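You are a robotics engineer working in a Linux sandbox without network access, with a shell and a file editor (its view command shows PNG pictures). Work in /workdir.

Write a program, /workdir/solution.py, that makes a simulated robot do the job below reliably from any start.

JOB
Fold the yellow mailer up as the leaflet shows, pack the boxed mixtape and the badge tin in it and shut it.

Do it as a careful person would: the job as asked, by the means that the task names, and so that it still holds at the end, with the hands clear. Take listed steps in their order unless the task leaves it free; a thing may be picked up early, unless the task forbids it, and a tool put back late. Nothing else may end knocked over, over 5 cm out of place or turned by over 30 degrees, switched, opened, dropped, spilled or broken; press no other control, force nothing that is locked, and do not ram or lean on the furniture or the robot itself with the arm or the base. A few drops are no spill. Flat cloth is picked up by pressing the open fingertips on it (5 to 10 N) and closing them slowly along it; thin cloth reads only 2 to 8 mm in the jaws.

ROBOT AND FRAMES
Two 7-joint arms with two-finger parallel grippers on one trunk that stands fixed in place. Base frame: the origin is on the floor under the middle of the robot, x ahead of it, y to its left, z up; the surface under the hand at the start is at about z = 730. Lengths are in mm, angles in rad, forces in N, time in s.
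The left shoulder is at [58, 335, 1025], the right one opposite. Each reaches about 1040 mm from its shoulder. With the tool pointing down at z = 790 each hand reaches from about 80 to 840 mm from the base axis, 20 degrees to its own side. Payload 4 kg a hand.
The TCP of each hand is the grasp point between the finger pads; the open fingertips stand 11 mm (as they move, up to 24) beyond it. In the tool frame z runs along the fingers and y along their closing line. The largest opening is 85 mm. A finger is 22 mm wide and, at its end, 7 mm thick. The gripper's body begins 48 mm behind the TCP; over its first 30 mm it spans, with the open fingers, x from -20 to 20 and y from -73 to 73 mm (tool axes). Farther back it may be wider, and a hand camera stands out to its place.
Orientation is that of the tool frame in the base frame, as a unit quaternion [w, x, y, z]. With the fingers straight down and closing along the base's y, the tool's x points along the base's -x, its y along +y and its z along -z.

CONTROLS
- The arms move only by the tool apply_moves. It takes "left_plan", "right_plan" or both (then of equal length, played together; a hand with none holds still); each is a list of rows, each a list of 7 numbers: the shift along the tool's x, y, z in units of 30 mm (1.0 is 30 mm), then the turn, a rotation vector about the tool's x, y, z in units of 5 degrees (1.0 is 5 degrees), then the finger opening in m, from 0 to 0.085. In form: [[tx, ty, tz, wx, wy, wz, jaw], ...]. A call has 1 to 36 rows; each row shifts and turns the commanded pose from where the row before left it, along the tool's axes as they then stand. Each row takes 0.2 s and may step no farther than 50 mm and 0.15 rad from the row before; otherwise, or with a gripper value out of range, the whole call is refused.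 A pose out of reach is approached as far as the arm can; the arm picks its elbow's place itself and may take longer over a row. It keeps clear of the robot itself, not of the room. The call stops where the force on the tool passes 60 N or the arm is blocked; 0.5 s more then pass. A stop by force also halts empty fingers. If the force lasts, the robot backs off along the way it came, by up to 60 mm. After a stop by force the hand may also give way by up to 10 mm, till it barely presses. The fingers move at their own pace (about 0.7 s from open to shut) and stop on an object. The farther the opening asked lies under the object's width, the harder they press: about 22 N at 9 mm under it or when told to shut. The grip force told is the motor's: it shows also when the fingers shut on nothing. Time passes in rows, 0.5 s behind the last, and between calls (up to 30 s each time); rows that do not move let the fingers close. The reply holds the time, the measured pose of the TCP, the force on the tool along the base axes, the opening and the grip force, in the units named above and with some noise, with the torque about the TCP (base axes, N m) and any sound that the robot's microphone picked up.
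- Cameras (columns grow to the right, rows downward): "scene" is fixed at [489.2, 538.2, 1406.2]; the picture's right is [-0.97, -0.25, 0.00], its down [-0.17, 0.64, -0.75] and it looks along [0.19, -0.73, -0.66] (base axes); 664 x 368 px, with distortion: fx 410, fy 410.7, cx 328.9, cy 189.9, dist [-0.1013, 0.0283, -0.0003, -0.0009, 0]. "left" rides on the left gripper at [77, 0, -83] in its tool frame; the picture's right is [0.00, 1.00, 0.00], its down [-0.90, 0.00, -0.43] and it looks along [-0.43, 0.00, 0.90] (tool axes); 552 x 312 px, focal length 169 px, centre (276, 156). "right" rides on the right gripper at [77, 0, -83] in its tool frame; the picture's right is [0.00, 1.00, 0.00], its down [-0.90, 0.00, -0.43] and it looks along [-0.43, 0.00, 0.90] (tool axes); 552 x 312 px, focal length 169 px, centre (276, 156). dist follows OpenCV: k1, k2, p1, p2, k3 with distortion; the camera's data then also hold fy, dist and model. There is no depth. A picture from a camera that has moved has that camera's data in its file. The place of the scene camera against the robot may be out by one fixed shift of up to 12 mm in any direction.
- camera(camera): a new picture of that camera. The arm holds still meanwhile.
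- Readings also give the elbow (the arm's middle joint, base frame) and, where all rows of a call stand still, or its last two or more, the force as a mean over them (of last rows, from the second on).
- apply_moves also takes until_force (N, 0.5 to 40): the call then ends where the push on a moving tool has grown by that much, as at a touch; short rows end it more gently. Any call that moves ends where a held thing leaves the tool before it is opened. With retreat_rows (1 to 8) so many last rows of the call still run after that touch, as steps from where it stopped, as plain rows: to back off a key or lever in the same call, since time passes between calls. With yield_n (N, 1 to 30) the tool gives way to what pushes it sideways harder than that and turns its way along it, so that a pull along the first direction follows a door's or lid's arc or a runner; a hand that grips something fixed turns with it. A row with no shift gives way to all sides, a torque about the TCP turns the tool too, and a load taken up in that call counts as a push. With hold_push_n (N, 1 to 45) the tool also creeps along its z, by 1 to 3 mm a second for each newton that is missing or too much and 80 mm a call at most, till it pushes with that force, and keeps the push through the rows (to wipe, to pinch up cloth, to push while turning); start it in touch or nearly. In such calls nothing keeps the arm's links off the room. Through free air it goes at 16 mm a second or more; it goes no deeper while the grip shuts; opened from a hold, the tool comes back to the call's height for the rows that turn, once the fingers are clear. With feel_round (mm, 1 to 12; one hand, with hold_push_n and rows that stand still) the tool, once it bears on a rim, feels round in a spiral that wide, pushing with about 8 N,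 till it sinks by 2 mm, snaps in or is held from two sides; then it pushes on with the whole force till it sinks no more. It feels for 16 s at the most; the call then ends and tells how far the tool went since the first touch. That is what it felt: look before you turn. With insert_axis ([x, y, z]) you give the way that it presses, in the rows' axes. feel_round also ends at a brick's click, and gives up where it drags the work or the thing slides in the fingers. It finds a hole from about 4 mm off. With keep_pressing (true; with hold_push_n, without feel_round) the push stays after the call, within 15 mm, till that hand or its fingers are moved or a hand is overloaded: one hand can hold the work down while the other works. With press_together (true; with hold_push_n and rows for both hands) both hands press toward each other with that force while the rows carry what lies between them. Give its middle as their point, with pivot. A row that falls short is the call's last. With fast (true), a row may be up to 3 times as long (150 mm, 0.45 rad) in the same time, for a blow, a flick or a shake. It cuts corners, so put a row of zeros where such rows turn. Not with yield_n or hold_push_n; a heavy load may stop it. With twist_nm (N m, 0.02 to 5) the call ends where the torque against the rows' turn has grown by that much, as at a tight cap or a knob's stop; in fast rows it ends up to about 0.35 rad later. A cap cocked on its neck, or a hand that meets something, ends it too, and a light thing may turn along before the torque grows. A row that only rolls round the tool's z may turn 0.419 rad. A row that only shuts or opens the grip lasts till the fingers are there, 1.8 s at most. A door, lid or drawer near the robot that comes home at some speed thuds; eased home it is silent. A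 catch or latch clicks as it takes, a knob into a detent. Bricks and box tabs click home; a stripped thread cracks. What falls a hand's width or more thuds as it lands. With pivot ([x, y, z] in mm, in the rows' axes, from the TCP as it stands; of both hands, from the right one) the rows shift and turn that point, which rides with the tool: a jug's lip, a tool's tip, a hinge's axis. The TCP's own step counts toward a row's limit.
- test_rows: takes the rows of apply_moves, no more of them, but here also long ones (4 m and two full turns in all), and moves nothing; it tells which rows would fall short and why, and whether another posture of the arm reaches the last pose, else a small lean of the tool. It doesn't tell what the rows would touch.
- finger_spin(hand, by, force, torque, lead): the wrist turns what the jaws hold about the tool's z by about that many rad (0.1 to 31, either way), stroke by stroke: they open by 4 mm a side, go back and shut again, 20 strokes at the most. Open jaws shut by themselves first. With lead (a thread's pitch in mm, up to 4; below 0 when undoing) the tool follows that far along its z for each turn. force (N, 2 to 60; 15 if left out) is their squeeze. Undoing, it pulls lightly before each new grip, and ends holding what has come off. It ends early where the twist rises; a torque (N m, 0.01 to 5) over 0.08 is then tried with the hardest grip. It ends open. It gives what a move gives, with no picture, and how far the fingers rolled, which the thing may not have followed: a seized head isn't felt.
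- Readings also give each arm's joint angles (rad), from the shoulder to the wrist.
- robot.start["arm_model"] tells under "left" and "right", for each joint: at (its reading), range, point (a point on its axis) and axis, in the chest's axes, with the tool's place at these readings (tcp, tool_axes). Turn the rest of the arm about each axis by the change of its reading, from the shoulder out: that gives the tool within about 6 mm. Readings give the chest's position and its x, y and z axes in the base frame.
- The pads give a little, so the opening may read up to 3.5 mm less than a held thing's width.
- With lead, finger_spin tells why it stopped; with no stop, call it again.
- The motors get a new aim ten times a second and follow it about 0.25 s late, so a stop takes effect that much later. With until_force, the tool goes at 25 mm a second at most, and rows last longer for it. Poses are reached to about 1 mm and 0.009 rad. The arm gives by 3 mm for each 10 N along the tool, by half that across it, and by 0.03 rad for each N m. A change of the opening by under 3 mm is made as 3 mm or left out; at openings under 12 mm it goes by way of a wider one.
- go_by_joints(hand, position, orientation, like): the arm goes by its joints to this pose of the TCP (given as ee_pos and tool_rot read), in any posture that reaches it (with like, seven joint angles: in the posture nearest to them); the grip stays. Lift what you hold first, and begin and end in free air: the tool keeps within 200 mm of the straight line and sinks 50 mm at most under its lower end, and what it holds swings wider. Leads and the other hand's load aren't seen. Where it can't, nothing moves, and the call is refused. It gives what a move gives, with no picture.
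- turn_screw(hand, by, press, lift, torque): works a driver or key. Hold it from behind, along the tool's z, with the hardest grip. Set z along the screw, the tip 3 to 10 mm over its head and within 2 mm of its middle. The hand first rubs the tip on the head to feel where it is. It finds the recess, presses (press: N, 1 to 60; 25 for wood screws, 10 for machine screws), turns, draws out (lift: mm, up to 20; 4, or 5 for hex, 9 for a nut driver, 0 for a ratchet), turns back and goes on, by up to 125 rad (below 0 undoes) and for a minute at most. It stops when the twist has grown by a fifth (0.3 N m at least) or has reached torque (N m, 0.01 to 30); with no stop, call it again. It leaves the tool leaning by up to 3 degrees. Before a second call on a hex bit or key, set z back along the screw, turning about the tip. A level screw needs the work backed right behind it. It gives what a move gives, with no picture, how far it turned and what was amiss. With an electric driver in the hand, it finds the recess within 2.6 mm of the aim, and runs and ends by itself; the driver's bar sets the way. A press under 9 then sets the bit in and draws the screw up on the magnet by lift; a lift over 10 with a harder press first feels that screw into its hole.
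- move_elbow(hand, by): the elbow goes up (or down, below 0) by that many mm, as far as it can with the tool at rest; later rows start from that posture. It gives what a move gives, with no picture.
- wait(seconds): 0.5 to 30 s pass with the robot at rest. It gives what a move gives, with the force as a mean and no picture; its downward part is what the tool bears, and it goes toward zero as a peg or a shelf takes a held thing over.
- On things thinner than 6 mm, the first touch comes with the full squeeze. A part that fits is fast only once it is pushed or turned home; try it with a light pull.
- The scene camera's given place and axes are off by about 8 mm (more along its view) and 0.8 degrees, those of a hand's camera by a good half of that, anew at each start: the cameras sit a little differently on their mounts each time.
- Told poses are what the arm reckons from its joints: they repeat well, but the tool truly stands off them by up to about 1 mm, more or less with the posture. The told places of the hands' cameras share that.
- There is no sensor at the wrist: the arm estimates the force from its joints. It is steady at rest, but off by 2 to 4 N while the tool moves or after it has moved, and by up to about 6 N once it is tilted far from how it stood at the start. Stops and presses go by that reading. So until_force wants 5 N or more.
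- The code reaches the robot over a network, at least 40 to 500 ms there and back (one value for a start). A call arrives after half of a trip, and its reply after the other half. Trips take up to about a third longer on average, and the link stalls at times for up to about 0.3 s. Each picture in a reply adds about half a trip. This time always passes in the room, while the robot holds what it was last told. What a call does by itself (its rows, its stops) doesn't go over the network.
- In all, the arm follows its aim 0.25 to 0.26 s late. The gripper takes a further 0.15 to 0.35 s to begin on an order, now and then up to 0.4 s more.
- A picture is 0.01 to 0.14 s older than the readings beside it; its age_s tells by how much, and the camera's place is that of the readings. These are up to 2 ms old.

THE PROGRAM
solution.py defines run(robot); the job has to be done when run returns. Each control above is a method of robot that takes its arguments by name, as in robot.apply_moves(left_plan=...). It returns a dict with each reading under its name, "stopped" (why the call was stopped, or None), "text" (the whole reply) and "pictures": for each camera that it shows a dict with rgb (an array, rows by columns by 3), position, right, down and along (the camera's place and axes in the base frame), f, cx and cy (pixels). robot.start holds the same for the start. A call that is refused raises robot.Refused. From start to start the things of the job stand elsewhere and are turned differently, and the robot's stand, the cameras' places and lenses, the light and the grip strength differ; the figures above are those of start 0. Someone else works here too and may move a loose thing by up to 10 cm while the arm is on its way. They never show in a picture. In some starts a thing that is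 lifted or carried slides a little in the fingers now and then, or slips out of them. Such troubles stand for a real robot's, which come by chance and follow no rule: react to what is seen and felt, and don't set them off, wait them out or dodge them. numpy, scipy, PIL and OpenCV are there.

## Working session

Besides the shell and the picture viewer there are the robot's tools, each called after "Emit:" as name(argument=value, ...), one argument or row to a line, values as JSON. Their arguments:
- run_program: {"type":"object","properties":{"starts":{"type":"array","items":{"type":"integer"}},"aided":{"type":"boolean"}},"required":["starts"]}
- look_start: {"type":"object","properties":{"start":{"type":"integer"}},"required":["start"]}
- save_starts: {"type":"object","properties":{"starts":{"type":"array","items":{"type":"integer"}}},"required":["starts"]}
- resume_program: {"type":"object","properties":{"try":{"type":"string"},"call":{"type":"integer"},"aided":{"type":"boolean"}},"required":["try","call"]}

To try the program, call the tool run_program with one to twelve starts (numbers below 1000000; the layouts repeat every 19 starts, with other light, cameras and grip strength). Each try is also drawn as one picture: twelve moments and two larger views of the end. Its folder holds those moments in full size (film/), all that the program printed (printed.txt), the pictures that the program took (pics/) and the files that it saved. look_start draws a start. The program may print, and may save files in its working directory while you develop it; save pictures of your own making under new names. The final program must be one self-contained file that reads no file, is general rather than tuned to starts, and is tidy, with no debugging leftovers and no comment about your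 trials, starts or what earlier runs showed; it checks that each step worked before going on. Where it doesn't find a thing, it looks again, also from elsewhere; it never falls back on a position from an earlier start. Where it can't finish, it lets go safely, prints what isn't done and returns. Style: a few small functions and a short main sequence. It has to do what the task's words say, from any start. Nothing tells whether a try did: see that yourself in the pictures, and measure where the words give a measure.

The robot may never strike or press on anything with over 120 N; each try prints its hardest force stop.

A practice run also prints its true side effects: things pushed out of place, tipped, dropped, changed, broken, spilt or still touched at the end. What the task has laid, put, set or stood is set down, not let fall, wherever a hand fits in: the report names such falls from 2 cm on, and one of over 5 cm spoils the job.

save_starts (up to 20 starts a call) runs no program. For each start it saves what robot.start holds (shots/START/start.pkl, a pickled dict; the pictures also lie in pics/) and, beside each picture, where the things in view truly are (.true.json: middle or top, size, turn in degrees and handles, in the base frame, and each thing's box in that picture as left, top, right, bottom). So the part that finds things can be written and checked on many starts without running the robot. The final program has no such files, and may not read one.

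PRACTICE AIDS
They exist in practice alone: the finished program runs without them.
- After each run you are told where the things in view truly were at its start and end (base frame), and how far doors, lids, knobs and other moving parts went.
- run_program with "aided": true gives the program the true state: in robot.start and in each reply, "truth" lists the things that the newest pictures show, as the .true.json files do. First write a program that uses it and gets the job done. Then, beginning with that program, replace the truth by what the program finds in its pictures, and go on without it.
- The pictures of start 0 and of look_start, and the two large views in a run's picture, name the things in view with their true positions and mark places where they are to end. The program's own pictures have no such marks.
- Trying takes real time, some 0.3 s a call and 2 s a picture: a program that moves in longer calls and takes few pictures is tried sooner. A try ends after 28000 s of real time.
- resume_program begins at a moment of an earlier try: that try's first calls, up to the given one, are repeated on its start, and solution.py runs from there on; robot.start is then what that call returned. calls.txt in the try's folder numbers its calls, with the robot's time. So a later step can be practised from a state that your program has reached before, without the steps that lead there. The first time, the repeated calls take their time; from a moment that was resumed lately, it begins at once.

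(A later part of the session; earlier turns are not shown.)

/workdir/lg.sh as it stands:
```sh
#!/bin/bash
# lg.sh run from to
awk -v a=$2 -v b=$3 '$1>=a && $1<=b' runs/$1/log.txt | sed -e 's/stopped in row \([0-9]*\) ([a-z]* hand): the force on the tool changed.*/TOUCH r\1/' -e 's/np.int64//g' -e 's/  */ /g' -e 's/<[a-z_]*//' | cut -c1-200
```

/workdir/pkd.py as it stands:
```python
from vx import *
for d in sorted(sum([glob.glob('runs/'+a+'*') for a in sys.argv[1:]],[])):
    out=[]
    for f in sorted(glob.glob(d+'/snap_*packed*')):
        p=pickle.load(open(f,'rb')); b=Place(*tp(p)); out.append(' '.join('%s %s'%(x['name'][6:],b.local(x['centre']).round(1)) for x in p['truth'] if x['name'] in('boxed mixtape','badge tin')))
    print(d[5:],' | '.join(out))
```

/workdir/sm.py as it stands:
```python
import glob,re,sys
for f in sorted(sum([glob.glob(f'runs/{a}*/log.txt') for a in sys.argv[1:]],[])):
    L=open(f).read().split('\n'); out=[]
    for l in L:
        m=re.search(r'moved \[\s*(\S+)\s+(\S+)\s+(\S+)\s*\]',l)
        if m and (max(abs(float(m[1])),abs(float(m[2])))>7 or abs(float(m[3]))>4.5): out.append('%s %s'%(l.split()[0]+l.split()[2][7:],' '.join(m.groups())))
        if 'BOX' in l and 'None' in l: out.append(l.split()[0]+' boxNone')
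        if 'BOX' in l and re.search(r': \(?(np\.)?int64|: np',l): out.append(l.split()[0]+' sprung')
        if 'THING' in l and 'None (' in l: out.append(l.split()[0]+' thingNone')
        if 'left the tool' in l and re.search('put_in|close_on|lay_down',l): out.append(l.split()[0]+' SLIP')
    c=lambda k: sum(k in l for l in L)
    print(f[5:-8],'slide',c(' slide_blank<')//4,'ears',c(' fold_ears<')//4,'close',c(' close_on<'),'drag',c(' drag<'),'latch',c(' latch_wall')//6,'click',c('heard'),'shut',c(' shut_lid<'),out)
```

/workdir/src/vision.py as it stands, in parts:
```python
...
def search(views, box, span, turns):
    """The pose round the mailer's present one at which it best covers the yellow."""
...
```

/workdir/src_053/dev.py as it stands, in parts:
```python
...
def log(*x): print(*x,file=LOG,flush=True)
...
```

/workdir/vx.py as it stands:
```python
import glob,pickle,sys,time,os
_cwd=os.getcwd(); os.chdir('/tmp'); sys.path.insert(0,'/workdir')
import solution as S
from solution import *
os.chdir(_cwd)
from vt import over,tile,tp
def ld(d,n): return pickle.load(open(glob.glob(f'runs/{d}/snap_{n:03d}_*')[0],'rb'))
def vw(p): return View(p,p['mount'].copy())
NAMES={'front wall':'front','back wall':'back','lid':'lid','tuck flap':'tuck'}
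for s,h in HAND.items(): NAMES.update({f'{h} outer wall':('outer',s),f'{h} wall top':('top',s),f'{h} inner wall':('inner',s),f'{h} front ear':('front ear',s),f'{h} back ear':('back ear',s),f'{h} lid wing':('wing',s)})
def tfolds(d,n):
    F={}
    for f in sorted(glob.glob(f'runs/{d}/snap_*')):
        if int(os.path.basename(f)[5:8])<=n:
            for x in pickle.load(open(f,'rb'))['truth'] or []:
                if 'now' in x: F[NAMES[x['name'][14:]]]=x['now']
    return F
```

Emit:
run_program(
  starts=[109,110,111,112,107,102,108,105],
  aided=true,
)

```text
start 109: the program ran to its end; ended at 467 s after 212 calls; force stops 0; side effects: none; picture: runs/055_start109/film.png
truly, at the start (base frame, mm): yellow mailer middle [592.0, -153.0, 731.0], turned -106.0 degrees; boxed mixtape middle [754.0, 142.0, 764.0], turned -115.0 degrees; yellow mailer inside top [596.0, -154.0, 733.0], turned -106.0 degrees; badge tin middle [696.0, -424.0, 740.0], turned -87.0 degrees; yellow mailer right inner wall middle [542.0, -329.0, 731.0], turned to 0.0 degrees (shut 90.0, open 0.0); yellow mailer right wall top middle [550.0, -303.0, 731.0], turned to 0.0 degrees (shut 90.0, open 0.0); yellow mailer right outer wall middle [557.0, -276.0, 731.0], turned to 0.0 degrees (shut 90.0, open 0.0); yellow mailer right front ear middle [486.0, -250.0, 731.0], turned to -0.0 degrees (shut 90.0, open 0.0); yellow mailer right back ear middle [631.0, -292.0, 731.0], turned to 0.0 degrees (shut 90.0, open 0.0); yellow mailer right lid wing middle [710.0, -300.0, 731.0], turned to 0.0 degrees (shut 90.0, open 0.0); yellow mailer front wall middle [518.0, -132.0, 731.0], turned to 0.0 degrees (shut 90.0, open 0.0); yellow mailer back wall middle [666.0,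 -174.0, 731.0], turned to -0.0 degrees (shut 90.0, open 0.0); yellow mailer lid middle [739.0, -195.0, 731.0], turned to -0.0 degrees (shut 90.0, open 0.0)
truly, at the end (base frame, mm): yellow mailer inside top [565.0, 0.0, 733.0], turned -89.0 degrees; yellow mailer left wall top middle [559.0, 100.0, 780.0], turned to 91.3 degrees (shut 90.0, open 0.0); yellow mailer right wall top middle [563.0, -100.0, 780.0], turned to 92.3 degrees (shut 90.0, open 0.0); yellow mailer left outer wall middle [559.0, 104.0, 756.0], turned to 89.4 degrees (shut 90.0, open 0.0); yellow mailer right outer wall middle [563.0, -103.0, 756.0], turned to 89.4 degrees (shut 90.0, open 0.0); yellow mailer right lid wing middle [563.0, -92.0, 761.0], turned to 89.5 degrees (shut 90.0, open 0.0); yellow mailer left lid wing middle [559.0, 91.0, 761.0], turned to 93.2 degrees (shut 90.0, open 0.0); yellow mailer right inner wall middle [563.0, -96.0, 756.0], turned to 86.9 degrees (shut 90.0, open 0.0); yellow mailer lid middle [561.0, 0.0, 779.0], turned to 90.5 degrees (shut 90.0, open 0.0); yellow mailer tuck flap middle [511.0, -1.0, 756.0], turned to 89.1 degrees (shut 90.0, open 0.0); yellow mailer front wall middle [508.0, -1.0, 756.0], turned to 89.2 degrees (shut 90.0, open 0.0); yellow mailer back wall middle [613.0, 1.0, 756.0], turned to 91.3 degrees (shut 90.0, open 0.0)
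truly, parts that move: yellow mailer right inner wall turns from 90 (shut) to 0 (open) degrees: 0 at the start, 0 to 109.8 on the way, 86.9 at the end; yellow mailer right wall top turns from 90 (shut) to 0 (open) degrees: 0 at the start, -0.1 to 93.8 on the way, 92.3 at the end; yellow mailer right outer wall turns from 90 (shut) to 0 (open) degrees: 0 at the start, 0 to 90.6 on the way, 89.4 at the end; yellow mailer right front ear turns from 90 (shut) to 0 (open) degrees: -0 at the start, -66 to 164.2 on the way, 89.4 at the end; yellow mailer right back ear turns from 90 (shut) to 0 (open) degrees: 0 at the start, -51.3 to 162.8 on the way, 89.5 at the end; yellow mailer right lid wing turns from 90 (shut) to 0 (open) degrees: 0 at the start, 0 to 165.9 on the way, 89.5 at the end; yellow mailer front wall turns from 90 (shut) to 0 (open) degrees: 0 at the start, -0.8 to 157 on the way, 89.2 at the end; yellow mailer back wall turns from 90 (shut) to 0 (open) degrees: -0 at the start, -0.4 to 152.5 on the way, 91.3 at the end

start 110: the program ran to its end; ended at 445 s after 222 calls; force stops 0; side effects: none; picture: runs/055_start110/film.png
truly, at the start (base frame, mm): yellow mailer middle [592.0, -73.0, 731.0], turned -95.0 degrees; boxed mixtape middle [755.0, 283.0, 764.0], turned -61.0 degrees; yellow mailer inside top [596.0, -73.0, 733.0], turned -95.0 degrees; badge tin middle [788.0, -279.0, 740.0], turned -115.0 degrees
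truly, at the end (base frame, mm): yellow mailer inside top [565.0, 0.0, 733.0], turned -90.0 degrees; yellow mailer left wall top middle [561.0, 100.0, 780.0], turned to 91.8 degrees (shut 90.0, open 0.0); yellow mailer right wall top middle [561.0, -101.0, 780.0], turned to 92.4 degrees (shut 90.0, open 0.0); yellow mailer left outer wall middle [561.0, 103.0, 756.0], turned to 89.4 degrees (shut 90.0, open 0.0); yellow mailer right outer wall middle [561.0, -104.0, 756.0], turned to 89.4 degrees (shut 90.0, open 0.0); yellow mailer left lid wing middle [561.0, 92.0, 761.0], turned to 88.7 degrees (shut 90.0, open 0.0); yellow mailer right lid wing middle [560.0, -92.0, 761.0], turned to 91.2 degrees (shut 90.0, open 0.0); yellow mailer left inner wall middle [561.0, 96.0, 756.0], turned to 87.3 degrees (shut 90.0, open 0.0); yellow mailer right inner wall middle [561.0, -97.0, 756.0], turned to 86.7 degrees (shut 90.0, open 0.0); yellow mailer lid middle [561.0, 0.0, 779.0], turned to 90.7 degrees (shut 90.0, open 0.0); yellow mailer front wall middle [508.0, 0.0, 756.0], turned to 89.1 degrees (shut 90.0, open 0.0); yellow mailer tuck flap middle [511.0, 0.0, 756.0], turned to 88.8 degrees (shut 90.0, open 0.0); yellow mailer back wall middle [613.0, 0.0, 756.0], turned to 91.4 degrees (shut 90.0, open 0.0)
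truly, parts that move: yellow mailer left inner wall turns from 90 (shut) to 0 (open) degrees: 0 at the start, 0 to 105.4 on the way, 87.3 at the end; yellow mailer left front ear turns from 90 (shut) to 0 (open) degrees: -0 at the start, -63.7 to 165 on the way, 89.4 at the end; yellow mailer left wall top turns from 90 (shut) to 0 (open) degrees: 0 at the start, 0 to 93.4 on the way, 91.8 at the end; yellow mailer left outer wall turns from 90 (shut) to 0 (open) degrees: 0 at the start, 0 to 90.6 on the way, 89.4 at the end; yellow mailer left back ear turns from 90 (shut) to 0 (open) degrees: 0 at the start, -46.3 to 162.3 on the way, 89.5 at the end; yellow mailer front wall turns from 90 (shut) to 0 (open) degrees: 0 at the start, -0.9 to 156.3 on the way, 89.1 at the end; yellow mailer left lid wing turns from 90 (shut) to 0 (open) degrees: 0 at the start, -5 to 163.4 on the way, 88.7 at the end; yellow mailer back wall turns from 90 (shut) to 0 (open) degrees: -0 at the start, -0.5 to 152.2 on the way, 91.4 at the end

start 111: the program ran to its end; ended at 405 s after 220 calls; force stops 0; side effects: none; picture: runs/055_start111/film.png
truly, at the start (base frame, mm): yellow mailer middle [632.0, -134.0, 731.0], turned -97.0 degrees; boxed mixtape middle [764.0, 164.0, 764.0], turned -118.0 degrees; yellow mailer inside top [636.0, -134.0, 733.0], turned -97.0 degrees; badge tin middle [759.0, -337.0, 740.0], turned -94.0 degrees; yellow mailer left front ear middle [571.0, -3.0, 731.0], turned to -0.0 degrees (shut 90.0, open 0.0); yellow mailer left inner wall middle [654.0, 48.0, 731.0], turned to 0.0 degrees (shut 90.0, open 0.0); yellow mailer left wall top middle [650.0, 21.0, 731.0], turned to 0.0 degrees (shut 90.0, open 0.0);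 yellow mailer left outer wall middle [647.0, -7.0, 731.0], turned to 0.0 degrees (shut 90.0, open 0.0); yellow mailer right front ear middle [542.0, -247.0, 731.0], turned to -0.0 degrees (shut 90.0, open 0.0); yellow mailer right wall top middle [614.0, -289.0, 731.0], turned to 0.0 degrees (shut 90.0, open 0.0); yellow mailer right outer wall middle [617.0, -261.0, 731.0], turned to 0.0 degrees (shut 90.0, open 0.0); yellow mailer right inner wall middle [610.0, -316.0, 731.0], turned to 0.0 degrees (shut 90.0, open 0.0); yellow mailer left back ear middle [722.0, -21.0, 731.0], turned to 0.0 degrees (shut 90.0, open 0.0); yellow mailer front wall middle [556.0, -125.0, 731.0], turned to 0.0 degrees (shut 90.0, open 0.0); yellow mailer right back ear middle [693.0, -264.0, 731.0], turned to 0.0 degrees (shut 90.0, open 0.0); yellow mailer left lid wing middle [797.0, -43.0, 731.0], turned to 0.0 degrees (shut 90.0, open 0.0)
truly, at the end (base frame, mm): yellow mailer inside top [566.0, -1.0, 733.0], turned -88.0 degrees; yellow mailer right wall top middle [565.0, -101.0, 780.0], turned to 92.4 degrees (shut 90.0, open 0.0); yellow mailer left wall top middle [559.0, 99.0, 780.0], turned to 91.9 degrees (shut 90.0, open 0.0); yellow mailer right outer wall middle [565.0, -104.0, 756.0], turned to 89.4 degrees (shut 90.0, open 0.0); yellow mailer left outer wall middle [559.0, 103.0, 756.0], turned to 89.4 degrees (shut 90.0, open 0.0); yellow mailer right lid wing middle [565.0, -93.0, 761.0], turned to 89.5 degrees (shut 90.0, open 0.0); yellow mailer left lid wing middle [559.0, 91.0, 761.0], turned to 90.5 degrees (shut 90.0, open 0.0); yellow mailer right inner wall middle [565.0, -97.0, 756.0], turned to 86.7 degrees (shut 90.0, open 0.0); yellow mailer lid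 middle [562.0, -1.0, 779.0], turned to 90.7 degrees (shut 90.0, open 0.0); yellow mailer front wall middle [509.0, -3.0, 756.0], turned to 89.0 degrees (shut 90.0, open 0.0); yellow mailer back wall middle [614.0, 1.0, 756.0], turned to 91.4 degrees (shut 90.0, open 0.0)
truly, parts that move: yellow mailer left front ear turns from 90 (shut) to 0 (open) degrees: -0 at the start, -64.9 to 166.3 on the way, 89.4 at the end; yellow mailer left inner wall turns from 90 (shut) to 0 (open) degrees: 0 at the start, 0 to 108.6 on the way, 87.3 at the end; yellow mailer left wall top turns from 90 (shut) to 0 (open) degrees: 0 at the start, 0 to 93.8 on the way, 91.9 at the end; yellow mailer left outer wall turns from 90 (shut) to 0 (open) degrees: 0 at the start, 0 to 90.6 on the way, 89.4 at the end; yellow mailer right front ear turns from 90 (shut) to 0 (open) degrees: -0 at the start, -64.9 to 165.3 on the way, 89.4 at the end; yellow mailer right wall top turns from 90 (shut) to 0 (open) degrees: 0 at the start, -0.1 to 94 on the way, 92.4 at the end; yellow mailer right outer wall turns from 90 (shut) to 0 (open) degrees: 0 at the start, 0 to 90.6 on the way, 89.4 at the end; yellow mailer right inner wall turns from 90 (shut) to 0 (open) degrees: 0 at the start, 0 to 109 on the way, 86.7 at the end

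start 112: the program ran to its end; ended at 460 s after 211 calls; force stops 0; side effects: none; picture: runs/055_start112/film.png
truly, at the start (base frame, mm): yellow mailer middle [635.0, -37.0, 731.0], turned -60.0 degrees; boxed mixtape middle [747.0, 249.0, 764.0], turned -87.0 degrees; yellow mailer inside top [639.0, -35.0, 733.0], turned -60.0 degrees; badge tin middle [643.0, -361.0, 740.0], turned -83.0 degrees; yellow mailer right front ear middle [630.0, -180.0, 731.0], turned to -0.0 degrees (shut 90.0, open 0.0); yellow mailer front wall middle [569.0, -75.0, 731.0], turned to 0.0 degrees (shut 90.0, open 0.0); yellow mailer right outer wall middle [699.0, -148.0, 731.0], turned to 0.0 degrees (shut 90.0, open 0.0); yellow mailer right wall top middle [713.0, -172.0, 731.0], turned to 0.0 degrees (shut 90.0, open 0.0); yellow mailer right inner wall middle [726.0, -196.0, 731.0], turned to 0.0 degrees (shut 90.0, open 0.0); yellow mailer left front ear middle [509.0, 32.0, 731.0], turned to -0.0 degrees (shut 90.0, open 0.0); yellow mailer right back ear middle [762.0, -105.0, 731.0], turned to 0.0 degrees (shut 90.0, open 0.0); yellow mailer back wall middle [702.0, 2.0, 731.0], turned to -0.0 degrees (shut 90.0, open 0.0); yellow mailer left outer wall middle [572.0, 75.0, 731.0], turned to 0.0 degrees (shut 90.0, open 0.0); yellow mailer left wall top middle [558.0, 99.0, 731.0], turned to 0.0 degrees (shut 90.0, open 0.0)
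truly, at the end (base frame, mm): yellow mailer inside top [565.0, -2.0, 733.0], turned -89.0 degrees; yellow mailer right wall top middle [563.0, -102.0, 780.0], turned to 92.8 degrees (shut 90.0, open 0.0); yellow mailer left wall top middle [559.0, 98.0, 780.0], turned to 92.1 degrees (shut 90.0, open 0.0); yellow mailer right outer wall middle [563.0, -106.0, 756.0], turned to 89.4 degrees (shut 90.0, open 0.0); yellow mailer left outer wall middle [559.0, 101.0, 756.0], turned to 89.4 degrees (shut 90.0, open 0.0); yellow mailer right lid wing middle [563.0, -94.0, 761.0], turned to 88.4 degrees (shut 90.0, open 0.0); yellow mailer left lid wing middle [560.0, 89.0, 761.0], turned to 92.2 degrees (shut 90.0, open 0.0); yellow mailer right inner wall middle [563.0, -98.0, 756.0], turned to 86.6 degrees (shut 90.0, open 0.0); yellow mailer left inner wall middle [560.0, 94.0, 756.0], turned to 87.1 degrees (shut 90.0, open 0.0); yellow mailer lid middle [562.0, -2.0, 778.0], turned to 91.1 degrees (shut 90.0, open 0.0); yellow mailer front wall middle [508.0, -3.0, 756.0], turned to 89.1 degrees (shut 90.0, open 0.0); yellow mailer back wall middle [613.0, -1.0, 756.0], turned to 91.4 degrees (shut 90.0, open 0.0)
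truly, parts that move: yellow mailer right front ear turns from 90 (shut) to 0 (open) degrees: -0 at the start, -69.3 to 164.1 on the way, 89.4 at the end; yellow mailer front wall turns from 90 (shut) to 0 (open) degrees: 0 at the start, -0.9 to 158 on the way, 89.1 at the end; yellow mailer right outer wall turns from 90 (shut) to 0 (open) degrees: 0 at the start, 0 to 90.6 on the way, 89.4 at the end; yellow mailer right wall top turns from 90 (shut) to 0 (open) degrees: 0 at the start, 0 to 94 on the way, 92.8 at the end; yellow mailer right inner wall turns from 90 (shut) to 0 (open) degrees: 0 at the start, 0 to 109.5 on the way, 86.6 at the end; yellow mailer left front ear turns from 90 (shut) to 0 (open) degrees: -0 at the start, -69.3 to 168.4 on the way, 89.4 at the end; yellow mailer right back ear turns from 90 (shut) to 0 (open) degrees: 0 at the start, -51.1 to 161.4 on the way, 89.5 at the end; yellow mailer back wall turns from 90 (shut) to 0 (open) degrees: -0 at the start, -0.5 to 152.4 on the way, 91.4 at the end

start 107: the program ran to its end; ended at 451 s after 222 calls; force stops 0; side effects: none; picture: runs/055_start107/film.png
truly, at the start (base frame, mm): yellow mailer middle [608.0, -48.0, 731.0], turned -109.0 degrees; boxed mixtape middle [788.0, 155.0, 764.0], turned -94.0 degrees; yellow mailer inside top [612.0, -49.0, 733.0], turned -109.0 degrees; badge tin middle [786.0, -362.0, 740.0], turned -113.0 degrees
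truly, at the end (base frame, mm): yellow mailer inside top [563.0, -1.0, 733.0], turned -89.0 degrees; yellow mailer right wall top middle [560.0, -102.0, 780.0], turned to 93.2 degrees (shut 90.0, open 0.0); yellow mailer left wall top middle [558.0, 99.0, 780.0], turned to 91.1 degrees (shut 90.0, open 0.0); yellow mailer right outer wall middle [560.0, -105.0, 756.0], turned to 89.4 degrees (shut 90.0, open 0.0); yellow mailer left outer wall middle [558.0, 102.0, 756.0], turned to 89.4 degrees (shut 90.0, open 0.0); yellow mailer right lid wing middle [559.0, -93.0, 762.0], turned to 90.6 degrees (shut 90.0, open 0.0); yellow mailer left lid wing middle [558.0, 91.0, 762.0], turned to 88.6 degrees (shut 90.0, open 0.0); yellow mailer right inner wall middle [560.0, -98.0, 756.0], turned to 86.0 degrees (shut 90.0, open 0.0); yellow mailer left inner wall middle [558.0, 95.0, 756.0], turned to 88.1 degrees (shut 90.0, open 0.0); yellow mailer lid middle [559.0, -1.0, 779.0], turned to 89.7 degrees (shut 90.0, open 0.0); yellow mailer tuck flap middle [509.0, -2.0, 757.0], turned to 89.8 degrees (shut 90.0, open 0.0); yellow mailer front wall middle [506.0, -2.0, 756.0], turned to 88.9 degrees (shut 90.0, open 0.0); yellow mailer back wall middle [611.0, -1.0, 756.0], turned to 91.5 degrees (shut 90.0, open 0.0)
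truly, parts that move: yellow mailer left front ear turns from 90 (shut) to 0 (open) degrees: -0 at the start, -66.6 to 166 on the way, 89.4 at the end; yellow mailer left inner wall turns from 90 (shut) to 0 (open) degrees: 0 at the start, 0 to 110.8 on the way, 88.1 at the end; yellow mailer left wall top turns from 90 (shut) to 0 (open) degrees: 0 at the start, 0 to 93.4 on the way, 91.1 at the end; yellow mailer left outer wall turns from 90 (shut) to 0 (open) degrees: 0 at the start, 0 to 90.6 on the way, 89.4 at the end; yellow mailer front wall turns from 90 (shut) to 0 (open) degrees: 0 at the start, -1 to 157.2 on the way, 88.9 at the end; yellow mailer left back ear turns from 90 (shut) to 0 (open) degrees: 0 at the start, -46.6 to 163 on the way, 89.5 at the end; yellow mailer back wall turns from 90 (shut) to 0 (open) degrees: -0 at the start, -0.5 to 152.2 on the way, 91.5 at the end; yellow mailer right front ear turns from 90 (shut) to 0 (open) degrees: -0 at the start, -66.6 to 165.9 on the way, 89.4 at the end

start 102: the program ran to its end; ended at 410 s after 211 calls; force stops 0; side effects: none; picture: runs/055_start102/film.png
truly, at the start (base frame, mm): yellow mailer middle [625.0, -74.0, 731.0], turned -111.0 degrees; boxed mixtape middle [701.0, 240.0, 764.0], turned -92.0 degrees; yellow mailer inside top [629.0, -76.0, 733.0], turned -111.0 degrees; badge tin middle [713.0, -391.0, 740.0], turned -114.0 degrees; yellow mailer left front ear middle [597.0, 67.0, 731.0], turned to -0.0 degrees (shut 90.0, open 0.0); yellow mailer left outer wall middle [670.0, 46.0, 731.0], turned to 0.0 degrees (shut 90.0, open 0.0); yellow mailer left wall top middle [680.0, 72.0, 731.0], turned to 0.0 degrees (shut 90.0, open 0.0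); yellow mailer front wall middle [553.0, -47.0, 731.0], turned to 0.0 degrees (shut 90.0, open 0.0); yellow mailer left inner wall middle [689.0, 97.0, 731.0], turned to 0.0 degrees (shut 90.0, open 0.0); yellow mailer right inner wall middle [561.0, -246.0, 731.0], turned to 0.0 degrees (shut 90.0, open 0.0); yellow mailer left back ear middle [739.0, 14.0, 731.0], turned to 0.0 degrees (shut 90.0, open 0.0); yellow mailer right wall top middle [571.0, -220.0, 731.0], turned to 0.0 degrees (shut 90.0, open 0.0); yellow mailer right front ear middle [511.0, -162.0, 731.0], turned to -0.0 degrees (shut 90.0, open 0.0); yellow mailer right outer wall middle [580.0, -194.0, 731.0], turned to 0.0 degrees (shut 90.0, open 0.0); yellow mailer back wall middle [697.0, -101.0, 731.0], turned to -0.0 degrees (shut 90.0, open 0.0); yellow mailer right back ear middle [653.0, -215.0, 731.0], turned to 0.0 degrees (shut 90.0, open 0.0)
truly, at the end (base frame, mm): yellow mailer inside top [565.0, 1.0, 733.0], turned -90.0 degrees; yellow mailer left wall top middle [560.0, 102.0, 780.0], turned to 92.2 degrees (shut 90.0, open 0.0); yellow mailer right wall top middle [562.0, -99.0, 780.0], turned to 92.4 degrees (shut 90.0, open 0.0); yellow mailer left outer wall middle [560.0, 105.0, 756.0], turned to 89.4 degrees (shut 90.0, open 0.0); yellow mailer right outer wall middle [562.0, -102.0, 756.0], turned to 89.4 degrees (shut 90.0, open 0.0); yellow mailer left lid wing middle [560.0, 93.0, 761.0], turned to 91.0 degrees (shut 90.0, open 0.0); yellow mailer right lid wing middle [562.0, -91.0, 761.0], turned to 89.7 degrees (shut 90.0, open 0.0); yellow mailer right inner wall middle [562.0, -95.0, 756.0], turned to 86.7 degrees (shut 90.0, open 0.0); yellow mailer lid middle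 [561.0, 1.0, 778.0], turned to 91.0 degrees (shut 90.0, open 0.0); yellow mailer front wall middle [508.0, 1.0, 756.0], turned to 89.0 degrees (shut 90.0, open 0.0); yellow mailer back wall middle [613.0, 2.0, 756.0], turned to 91.5 degrees (shut 90.0, open 0.0)
truly, parts that move: yellow mailer left front ear turns from 90 (shut) to 0 (open) degrees: -0 at the start, -68.4 to 168.7 on the way, 89.4 at the end; yellow mailer left outer wall turns from 90 (shut) to 0 (open) degrees: 0 at the start, 0 to 90.6 on the way, 89.4 at the end; yellow mailer left wall top turns from 90 (shut) to 0 (open) degrees: 0 at the start, 0 to 93.9 on the way, 92.2 at the end; yellow mailer front wall turns from 90 (shut) to 0 (open) degrees: 0 at the start, -1.2 to 157.7 on the way, 89 at the end; yellow mailer left inner wall turns from 90 (shut) to 0 (open) degrees: 0 at the start, 0 to 110.2 on the way, 86.9 at the end; yellow mailer right inner wall turns from 90 (shut) to 0 (open) degrees: 0 at the start, 0 to 109.8 on the way, 86.7 at the end; yellow mailer left back ear turns from 90 (shut) to 0 (open) degrees: 0 at the start, -48.1 to 162.8 on the way, 89.5 at the end; yellow mailer right wall top turns from 90 (shut) to 0 (open) degrees: 0 at the start, -0.1 to 93.9 on the way, 92.4 at the end

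start 108: the program ran to its end; ended at 389 s after 211 calls; force stops 0; side effects: none; picture: runs/055_start108/film.png
truly, at the start (base frame, mm): yellow mailer middle [624.0, -3.0, 731.0], turned -103.0 degrees; boxed mixtape middle [741.0, 224.0, 764.0], turned -82.0 degrees; yellow mailer inside top [628.0, -4.0, 733.0], turned -103.0 degrees; badge tin middle [744.0, -261.0, 740.0], turned -84.0 degrees; yellow mailer right inner wall middle [583.0, -181.0, 731.0], turned to 0.0 degrees (shut 90.0, open 0.0); yellow mailer right wall top middle [589.0, -155.0, 731.0], turned to 0.0 degrees (shut 90.0, open 0.0); yellow mailer right front ear middle [523.0, -105.0, 731.0], turned to -0.0 degrees (shut 90.0, open 0.0); yellow mailer right outer wall middle [595.0, -128.0, 731.0], turned to 0.0 degrees (shut 90.0, open 0.0); yellow mailer left front ear middle [577.0, 133.0, 731.0], turned to -0.0 degrees (shut 90.0, open 0.0); yellow mailer right back ear middle [670.0, -139.0, 731.0], turned to 0.0 degrees (shut 90.0, open 0.0); yellow mailer left wall top middle [658.0, 149.0, 731.0], turned to 0.0 degrees (shut 90.0, open 0.0); yellow mailer left inner wall middle [665.0, 176.0, 731.0], turned to 0.0 degrees (shut 90.0, open 0.0); yellow mailer left outer wall middle [652.0, 122.0, 731.0], turned to 0.0 degrees (shut 90.0, open 0.0); yellow mailer front wall middle [549.0, 14.0, 731.0], turned to 0.0 degrees (shut 90.0, open 0.0); yellow mailer left back ear middle [725.0, 100.0, 731.0], turned to 0.0 degrees (shut 90.0, open 0.0); yellow mailer right lid wing middle [749.0, -144.0, 731.0], turned to 0.0 degrees (shut 90.0, open 0.0)
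truly, at the end (base frame, mm): yellow mailer inside top [568.0, -1.0, 733.0], turned -91.0 degrees; yellow mailer right wall top middle [562.0, -101.0, 780.0], turned to 92.4 degrees (shut 90.0, open 0.0); yellow mailer left wall top middle [566.0, 100.0, 780.0], turned to 92.1 degrees (shut 90.0, open 0.0); yellow mailer right outer wall middle [562.0, -104.0, 756.0], turned to 89.4 degrees (shut 90.0, open 0.0); yellow mailer left outer wall middle [566.0, 103.0, 756.0], turned to 89.4 degrees (shut 90.0, open 0.0); yellow mailer right lid wing middle [562.0, -92.0, 761.0], turned to 90.6 degrees (shut 90.0, open 0.0); yellow mailer right inner wall middle [562.0, -97.0, 756.0], turned to 86.8 degrees (shut 90.0, open 0.0); yellow mailer left lid wing middle [566.0, 92.0, 761.0], turned to 88.6 degrees (shut 90.0, open 0.0); yellow mailer lid middle [564.0, -1.0, 779.0], turned to 90.7 degrees (shut 90.0, open 0.0); yellow mailer front wall middle [511.0, 0.0, 756.0], turned to 89.0 degrees (shut 90.0, open 0.0); yellow mailer back wall middle [616.0, -2.0, 756.0], turned to 91.5 degrees (shut 90.0, open 0.0)
truly, parts that move: yellow mailer right inner wall turns from 90 (shut) to 0 (open) degrees: 0 at the start, 0 to 109.4 on the way, 86.8 at the end; yellow mailer right wall top turns from 90 (shut) to 0 (open) degrees: 0 at the start, 0 to 93.9 on the way, 92.4 at the end; yellow mailer right front ear turns from 90 (shut) to 0 (open) degrees: -0 at the start, -68.1 to 164.9 on the way, 89.4 at the end; yellow mailer right outer wall turns from 90 (shut) to 0 (open) degrees: 0 at the start, 0 to 90.6 on the way, 89.4 at the end; yellow mailer left front ear turns from 90 (shut) to 0 (open) degrees: -0 at the start, -68.1 to 165.5 on the way, 89.4 at the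 end; yellow mailer right back ear turns from 90 (shut) to 0 (open) degrees: 0 at the start, -49.6 to 162.4 on the way, 89.5 at the end; yellow mailer left wall top turns from 90 (shut) to 0 (open) degrees: 0 at the start, 0 to 93.7 on the way, 92.1 at the end; yellow mailer left inner wall turns from 90 (shut) to 0 (open) degrees: 0 at the start, 0 to 109.4 on the way, 87.1 at the end

start 105: the program ran to its end; ended at 446 s after 222 calls; force stops 0; side effects: none; picture: runs/055_start105/film.png
truly, at the start (base frame, mm): yellow mailer middle [597.0, -97.0, 731.0], turned -87.0 degrees; boxed mixtape middle [690.0, 230.0, 764.0], turned -59.0 degrees; yellow mailer inside top [601.0, -97.0, 733.0], turned -87.0 degrees; badge tin middle [812.0, -269.0, 740.0], turned -78.0 degrees; yellow mailer right front ear middle [529.0, -224.0, 731.0], turned to -0.0 degrees (shut 90.0, open 0.0); yellow mailer right wall top middle [606.0, -253.0, 731.0], turned to 0.0 degrees (shut 90.0, open 0.0); yellow mailer right inner wall middle [608.0, -280.0, 731.0], turned to 0.0 degrees (shut 90.0, open 0.0); yellow mailer right outer wall middle [605.0, -225.0, 731.0], turned to 0.0 degrees (shut 90.0, open 0.0); yellow mailer right back ear middle [680.0, -215.0, 731.0], turned to 0.0 degrees (shut 90.0, open 0.0); yellow mailer front wall middle [521.0, -102.0, 731.0], turned to 0.0 degrees (shut 90.0, open 0.0); yellow mailer back wall middle [674.0, -93.0, 731.0], turned to -0.0 degrees (shut 90.0, open 0.0); yellow mailer right lid wing middle [757.0, -198.0, 731.0], turned to 0.0 degrees (shut 90.0, open 0.0); yellow mailer lid middle [750.0, -89.0, 731.0], turned to -0.0 degrees (shut 90.0, open 0.0); yellow mailer left front ear middle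 [515.0, 21.0, 731.0], turned to -0.0 degrees (shut 90.0, open 0.0); yellow mailer left outer wall middle [590.0, 30.0, 731.0], turned to 0.0 degrees (shut 90.0, open 0.0); yellow mailer left back ear middle [666.0, 29.0, 731.0], turned to 0.0 degrees (shut 90.0, open 0.0)
truly, at the end (base frame, mm): yellow mailer inside top [566.0, -1.0, 733.0], turned -90.0 degrees; yellow mailer right wall top middle [561.0, -101.0, 780.0], turned to 92.5 degrees (shut 90.0, open 0.0); yellow mailer left wall top middle [562.0, 99.0, 780.0], turned to 92.0 degrees (shut 90.0, open 0.0); yellow mailer right outer wall middle [561.0, -104.0, 756.0], turned to 89.4 degrees (shut 90.0, open 0.0); yellow mailer left outer wall middle [562.0, 103.0, 756.0], turned to 89.4 degrees (shut 90.0, open 0.0); yellow mailer right lid wing middle [561.0, -93.0, 761.0], turned to 89.8 degrees (shut 90.0, open 0.0); yellow mailer right inner wall middle [561.0, -97.0, 756.0], turned to 86.7 degrees (shut 90.0, open 0.0); yellow mailer left lid wing middle [562.0, 92.0, 761.0], turned to 88.9 degrees (shut 90.0, open 0.0); yellow mailer lid middle [562.0, -1.0, 779.0], turned to 90.5 degrees (shut 90.0, open 0.0); yellow mailer tuck flap middle [512.0, -1.0, 756.0], turned to 89.0 degrees (shut 90.0, open 0.0); yellow mailer front wall middle [509.0, -1.0, 756.0], turned to 89.1 degrees (shut 90.0, open 0.0); yellow mailer back wall middle [614.0, -1.0, 756.0], turned to 91.4 degrees (shut 90.0, open 0.0)
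truly, parts that move: yellow mailer right front ear turns from 90 (shut) to 0 (open) degrees: -0 at the start, -67.3 to 165 on the way, 89.4 at the end; yellow mailer right wall top turns from 90 (shut) to 0 (open) degrees: 0 at the start, 0 to 93.9 on the way, 92.5 at the end; yellow mailer right inner wall turns from 90 (shut) to 0 (open) degrees: 0 at the start, 0 to 109.9 on the way, 86.7 at the end; yellow mailer right outer wall turns from 90 (shut) to 0 (open) degrees: 0 at the start, 0 to 90.6 on the way, 89.4 at the end; yellow mailer right back ear turns from 90 (shut) to 0 (open) degrees: 0 at the start, -52.1 to 161.8 on the way, 89.5 at the end; yellow mailer front wall turns from 90 (shut) to 0 (open) degrees: 0 at the start, -0.8 to 157.4 on the way, 89.1 at the end; yellow mailer back wall turns from 90 (shut) to 0 (open) degrees: -0 at the start, -0.4 to 152.7 on the way, 91.4 at the end; yellow mailer right lid wing turns from 90 (shut) to 0 (open) degrees: 0 at the start, 0 to 167.1 on the way, 89.8 at the end
```

```bash
cd /workdir; python sm.py 055; python pkd.py 055 | sed -e 's/.*| //' | tr '\n' ';'
```

```text
055_start102 slide 1 ears 2 close 9 drag 0 latch 2 click 2 shut 5 []
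055_start105 slide 1 ears 2 close 9 drag 4 latch 2 click 2 shut 5 []
055_start107 slide 1 ears 2 close 9 drag 4 latch 2 click 2 shut 5 []
055_start108 slide 1 ears 2 close 9 drag 0 latch 2 click 2 shut 5 []
055_start109 slide 1 ears 2 close 9 drag 0 latch 2 click 2 shut 5 []
055_start110 slide 1 ears 2 close 9 drag 4 latch 2 click 2 shut 5 []
055_start111 slide 1 ears 2 close 9 drag 0 latch 2 click 2 shut 5 []
055_start112 slide 1 ears 2 close 9 drag 0 latch 2 click 2 shut 5 []
mixtape [ 4.2 27.1 11. ] tin [  2.4 -55.9  13. ];mixtape [ 4.8 29.  11. ] tin [  5.6 -56.   13. ];mixtape [ 3.8 29.  11. ] tin [  2.6 -53.   13. ];mixtape [ 4.  29.3 11. ] tin [  4.8 -55.7  13. ];mixtape [ 3.8 27.  11. ] tin [  3.6 -58.   13. ];mixtape [ 3.8 28.  11. ] tin [  1.6 -54.   13. ];mixtape [ 4.2 27.1 11. ] tin [  3.4 -56.9  13. ];mixtape [ 4.8 27.  11. ] tin [  2.6 -53.   13. ];
```

View /workdir/runs/055_start110/film.png

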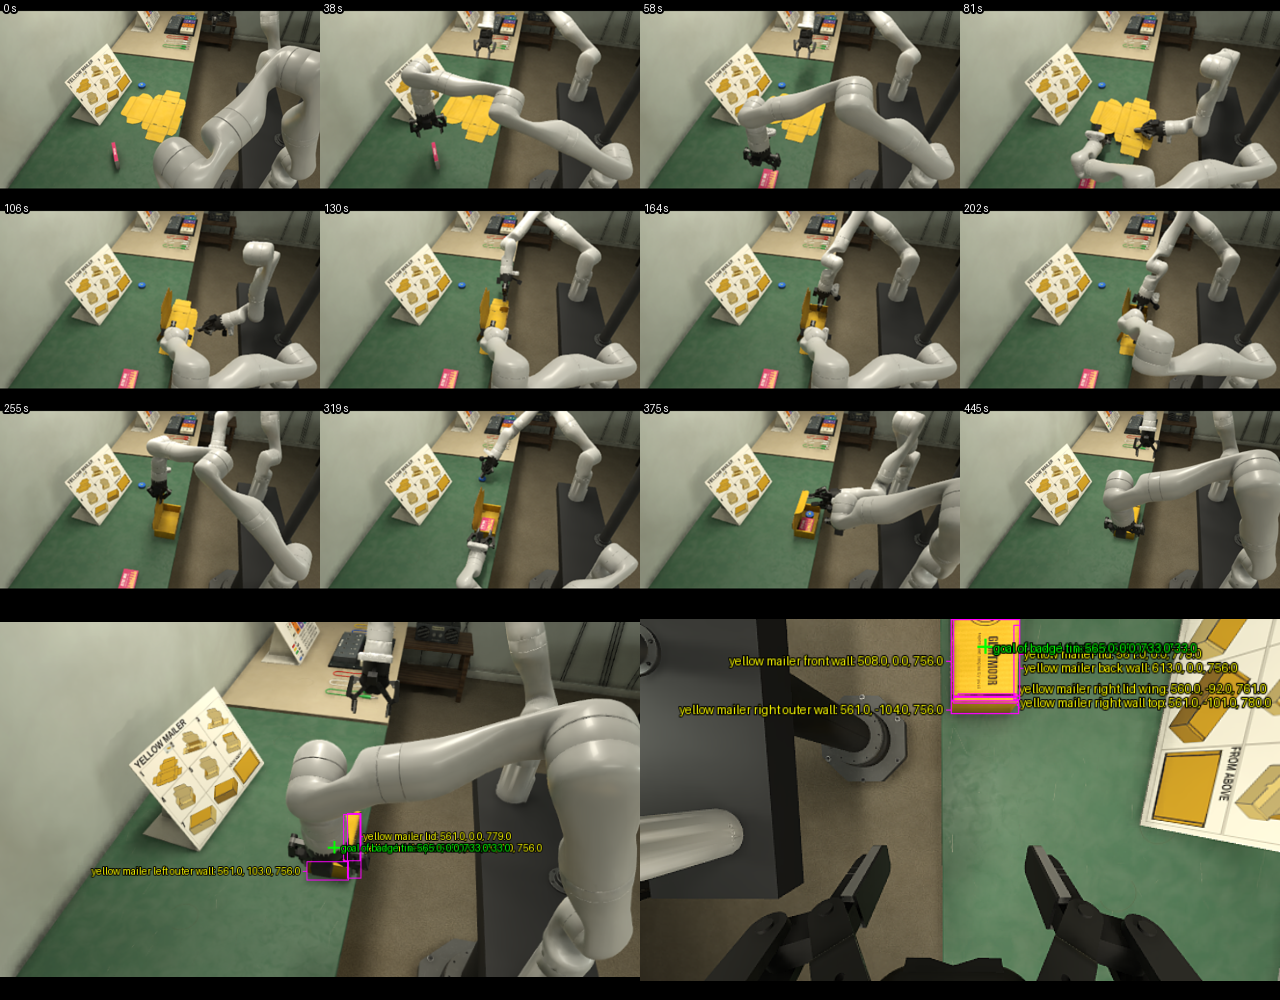

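```bash
cd /workdir && cp -r src src_055 && python - <<'E'
import glob,re
import numpy as np
for f in sorted(glob.glob('runs/05[135]*/log.txt')):
    last={}; out=[]
    for l in open(f):
        m=re.search(r"^(\d+) +THING (\S+) (mixtape|badge tin).*'true', \[(\S+), (\S+), (\S+)\]",l)
        if m:
            p=np.array([float(m[4]),float(m[5])])
            if m[2].startswith('approach') and m[3] in last and np.linalg.norm(p-last[m[3]])>5: out.append(f'{m[1]} {m[2][9:]} {m[3]} {p-last[m[3]]}')
            last[m[3]]=p
    if out: print(f[5:-8],out)
E
./lg.sh 055_start110 118 135 | cut -c1-120
```

```text
051_start3 ['148 take_flat badge tin [ 81. -20.]']
051_start8 ['121 take_flat mixtape [91. 29.]']
053_start13 ['121 take_flat mixtape [ 32. -56.]']
053_start7 ['148 take_flat badge tin [13. 50.]']
053_start9 ['148 take_flat badge tin [-41. -61.]']
055_start111 ['123 take_flat mixtape [56.  5.]']
118 271s approach l z104 w85.3 F[1 0 0] r z62 w50.5 F[-4 -4 36] 
119 THING approach mixtape (array([662. , 381.9, 4.9]), False, '1.00') ('true', [661.0, 381.0, 738.0], 4.0, 180)
120 272s approach l z37 w85.3 F[2 1 0] r z62 w50.5 F[-4 -4 35] 
121 THING approach mixtape (array([661.7, 381.1, 2.5]), False, '1.00') ('true', [661.0, 381.0, 738.0], 4.0, 180)
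122 275s close_on l z13 w85.3 F[1 0 0] r z62 w50.5 F[-4 -4 35] 
123 277s close_on l z9 w69.7 F[1 0 2] r z62 w50.5 F[-4 -4 36] 
124 278s close_on l z23 w69.7 F[1 0 0] r z62 w50.5 F[-4 -4 36] 
125 282s put_in l z56 w69.7 F[-1 0 -1] r z62 w50.5 F[-4 -4 35] 
126 284s put_in l z21 w69.7 F[-1 0 4] r z62 w50.5 F[-3 -3 35] 
127 285s put_in l z21 w69.7 F[-1 0 3] r z62 w50.5 F[-3 -4 36] 
128 288s put_in l z22 w73.7 F[ 3 -1 -1] r z62 w50.5 F[-3 -3 35] 
129 289s put_in l z116 w75.3 F[-1 -1 -1] r z62 w50.0 F[-5 -4 35] 
130 291s inspect l z205 w0.0 F[1 1 1] r z62 w50.5 F[-5 -4 36] 
131 BOX inspect [555.2 1.9 -0.4] moved [-0.3 0.3 0.3] m0.935 err [-1.1 1.1 -0.4] 
132 292s packed l z205 w0.0 F[2 0 1] r z62 w50.5 F[-6 -3 36] 
133 THING packed mixtape (array([562.3, 30.4, 4.7]), False, '0.99') ('true', [560.0, 29.0, 741.0], -1.0, 180)
134 294s leave_wall l z205 w0.0 F[1 0 1] r z101 w50.0 F[-3 -2 -2] 
135 296s inspect l z205 w0.0 F[1 1 1] r z205 w0.0 F[ 2 -1 -2] 
```

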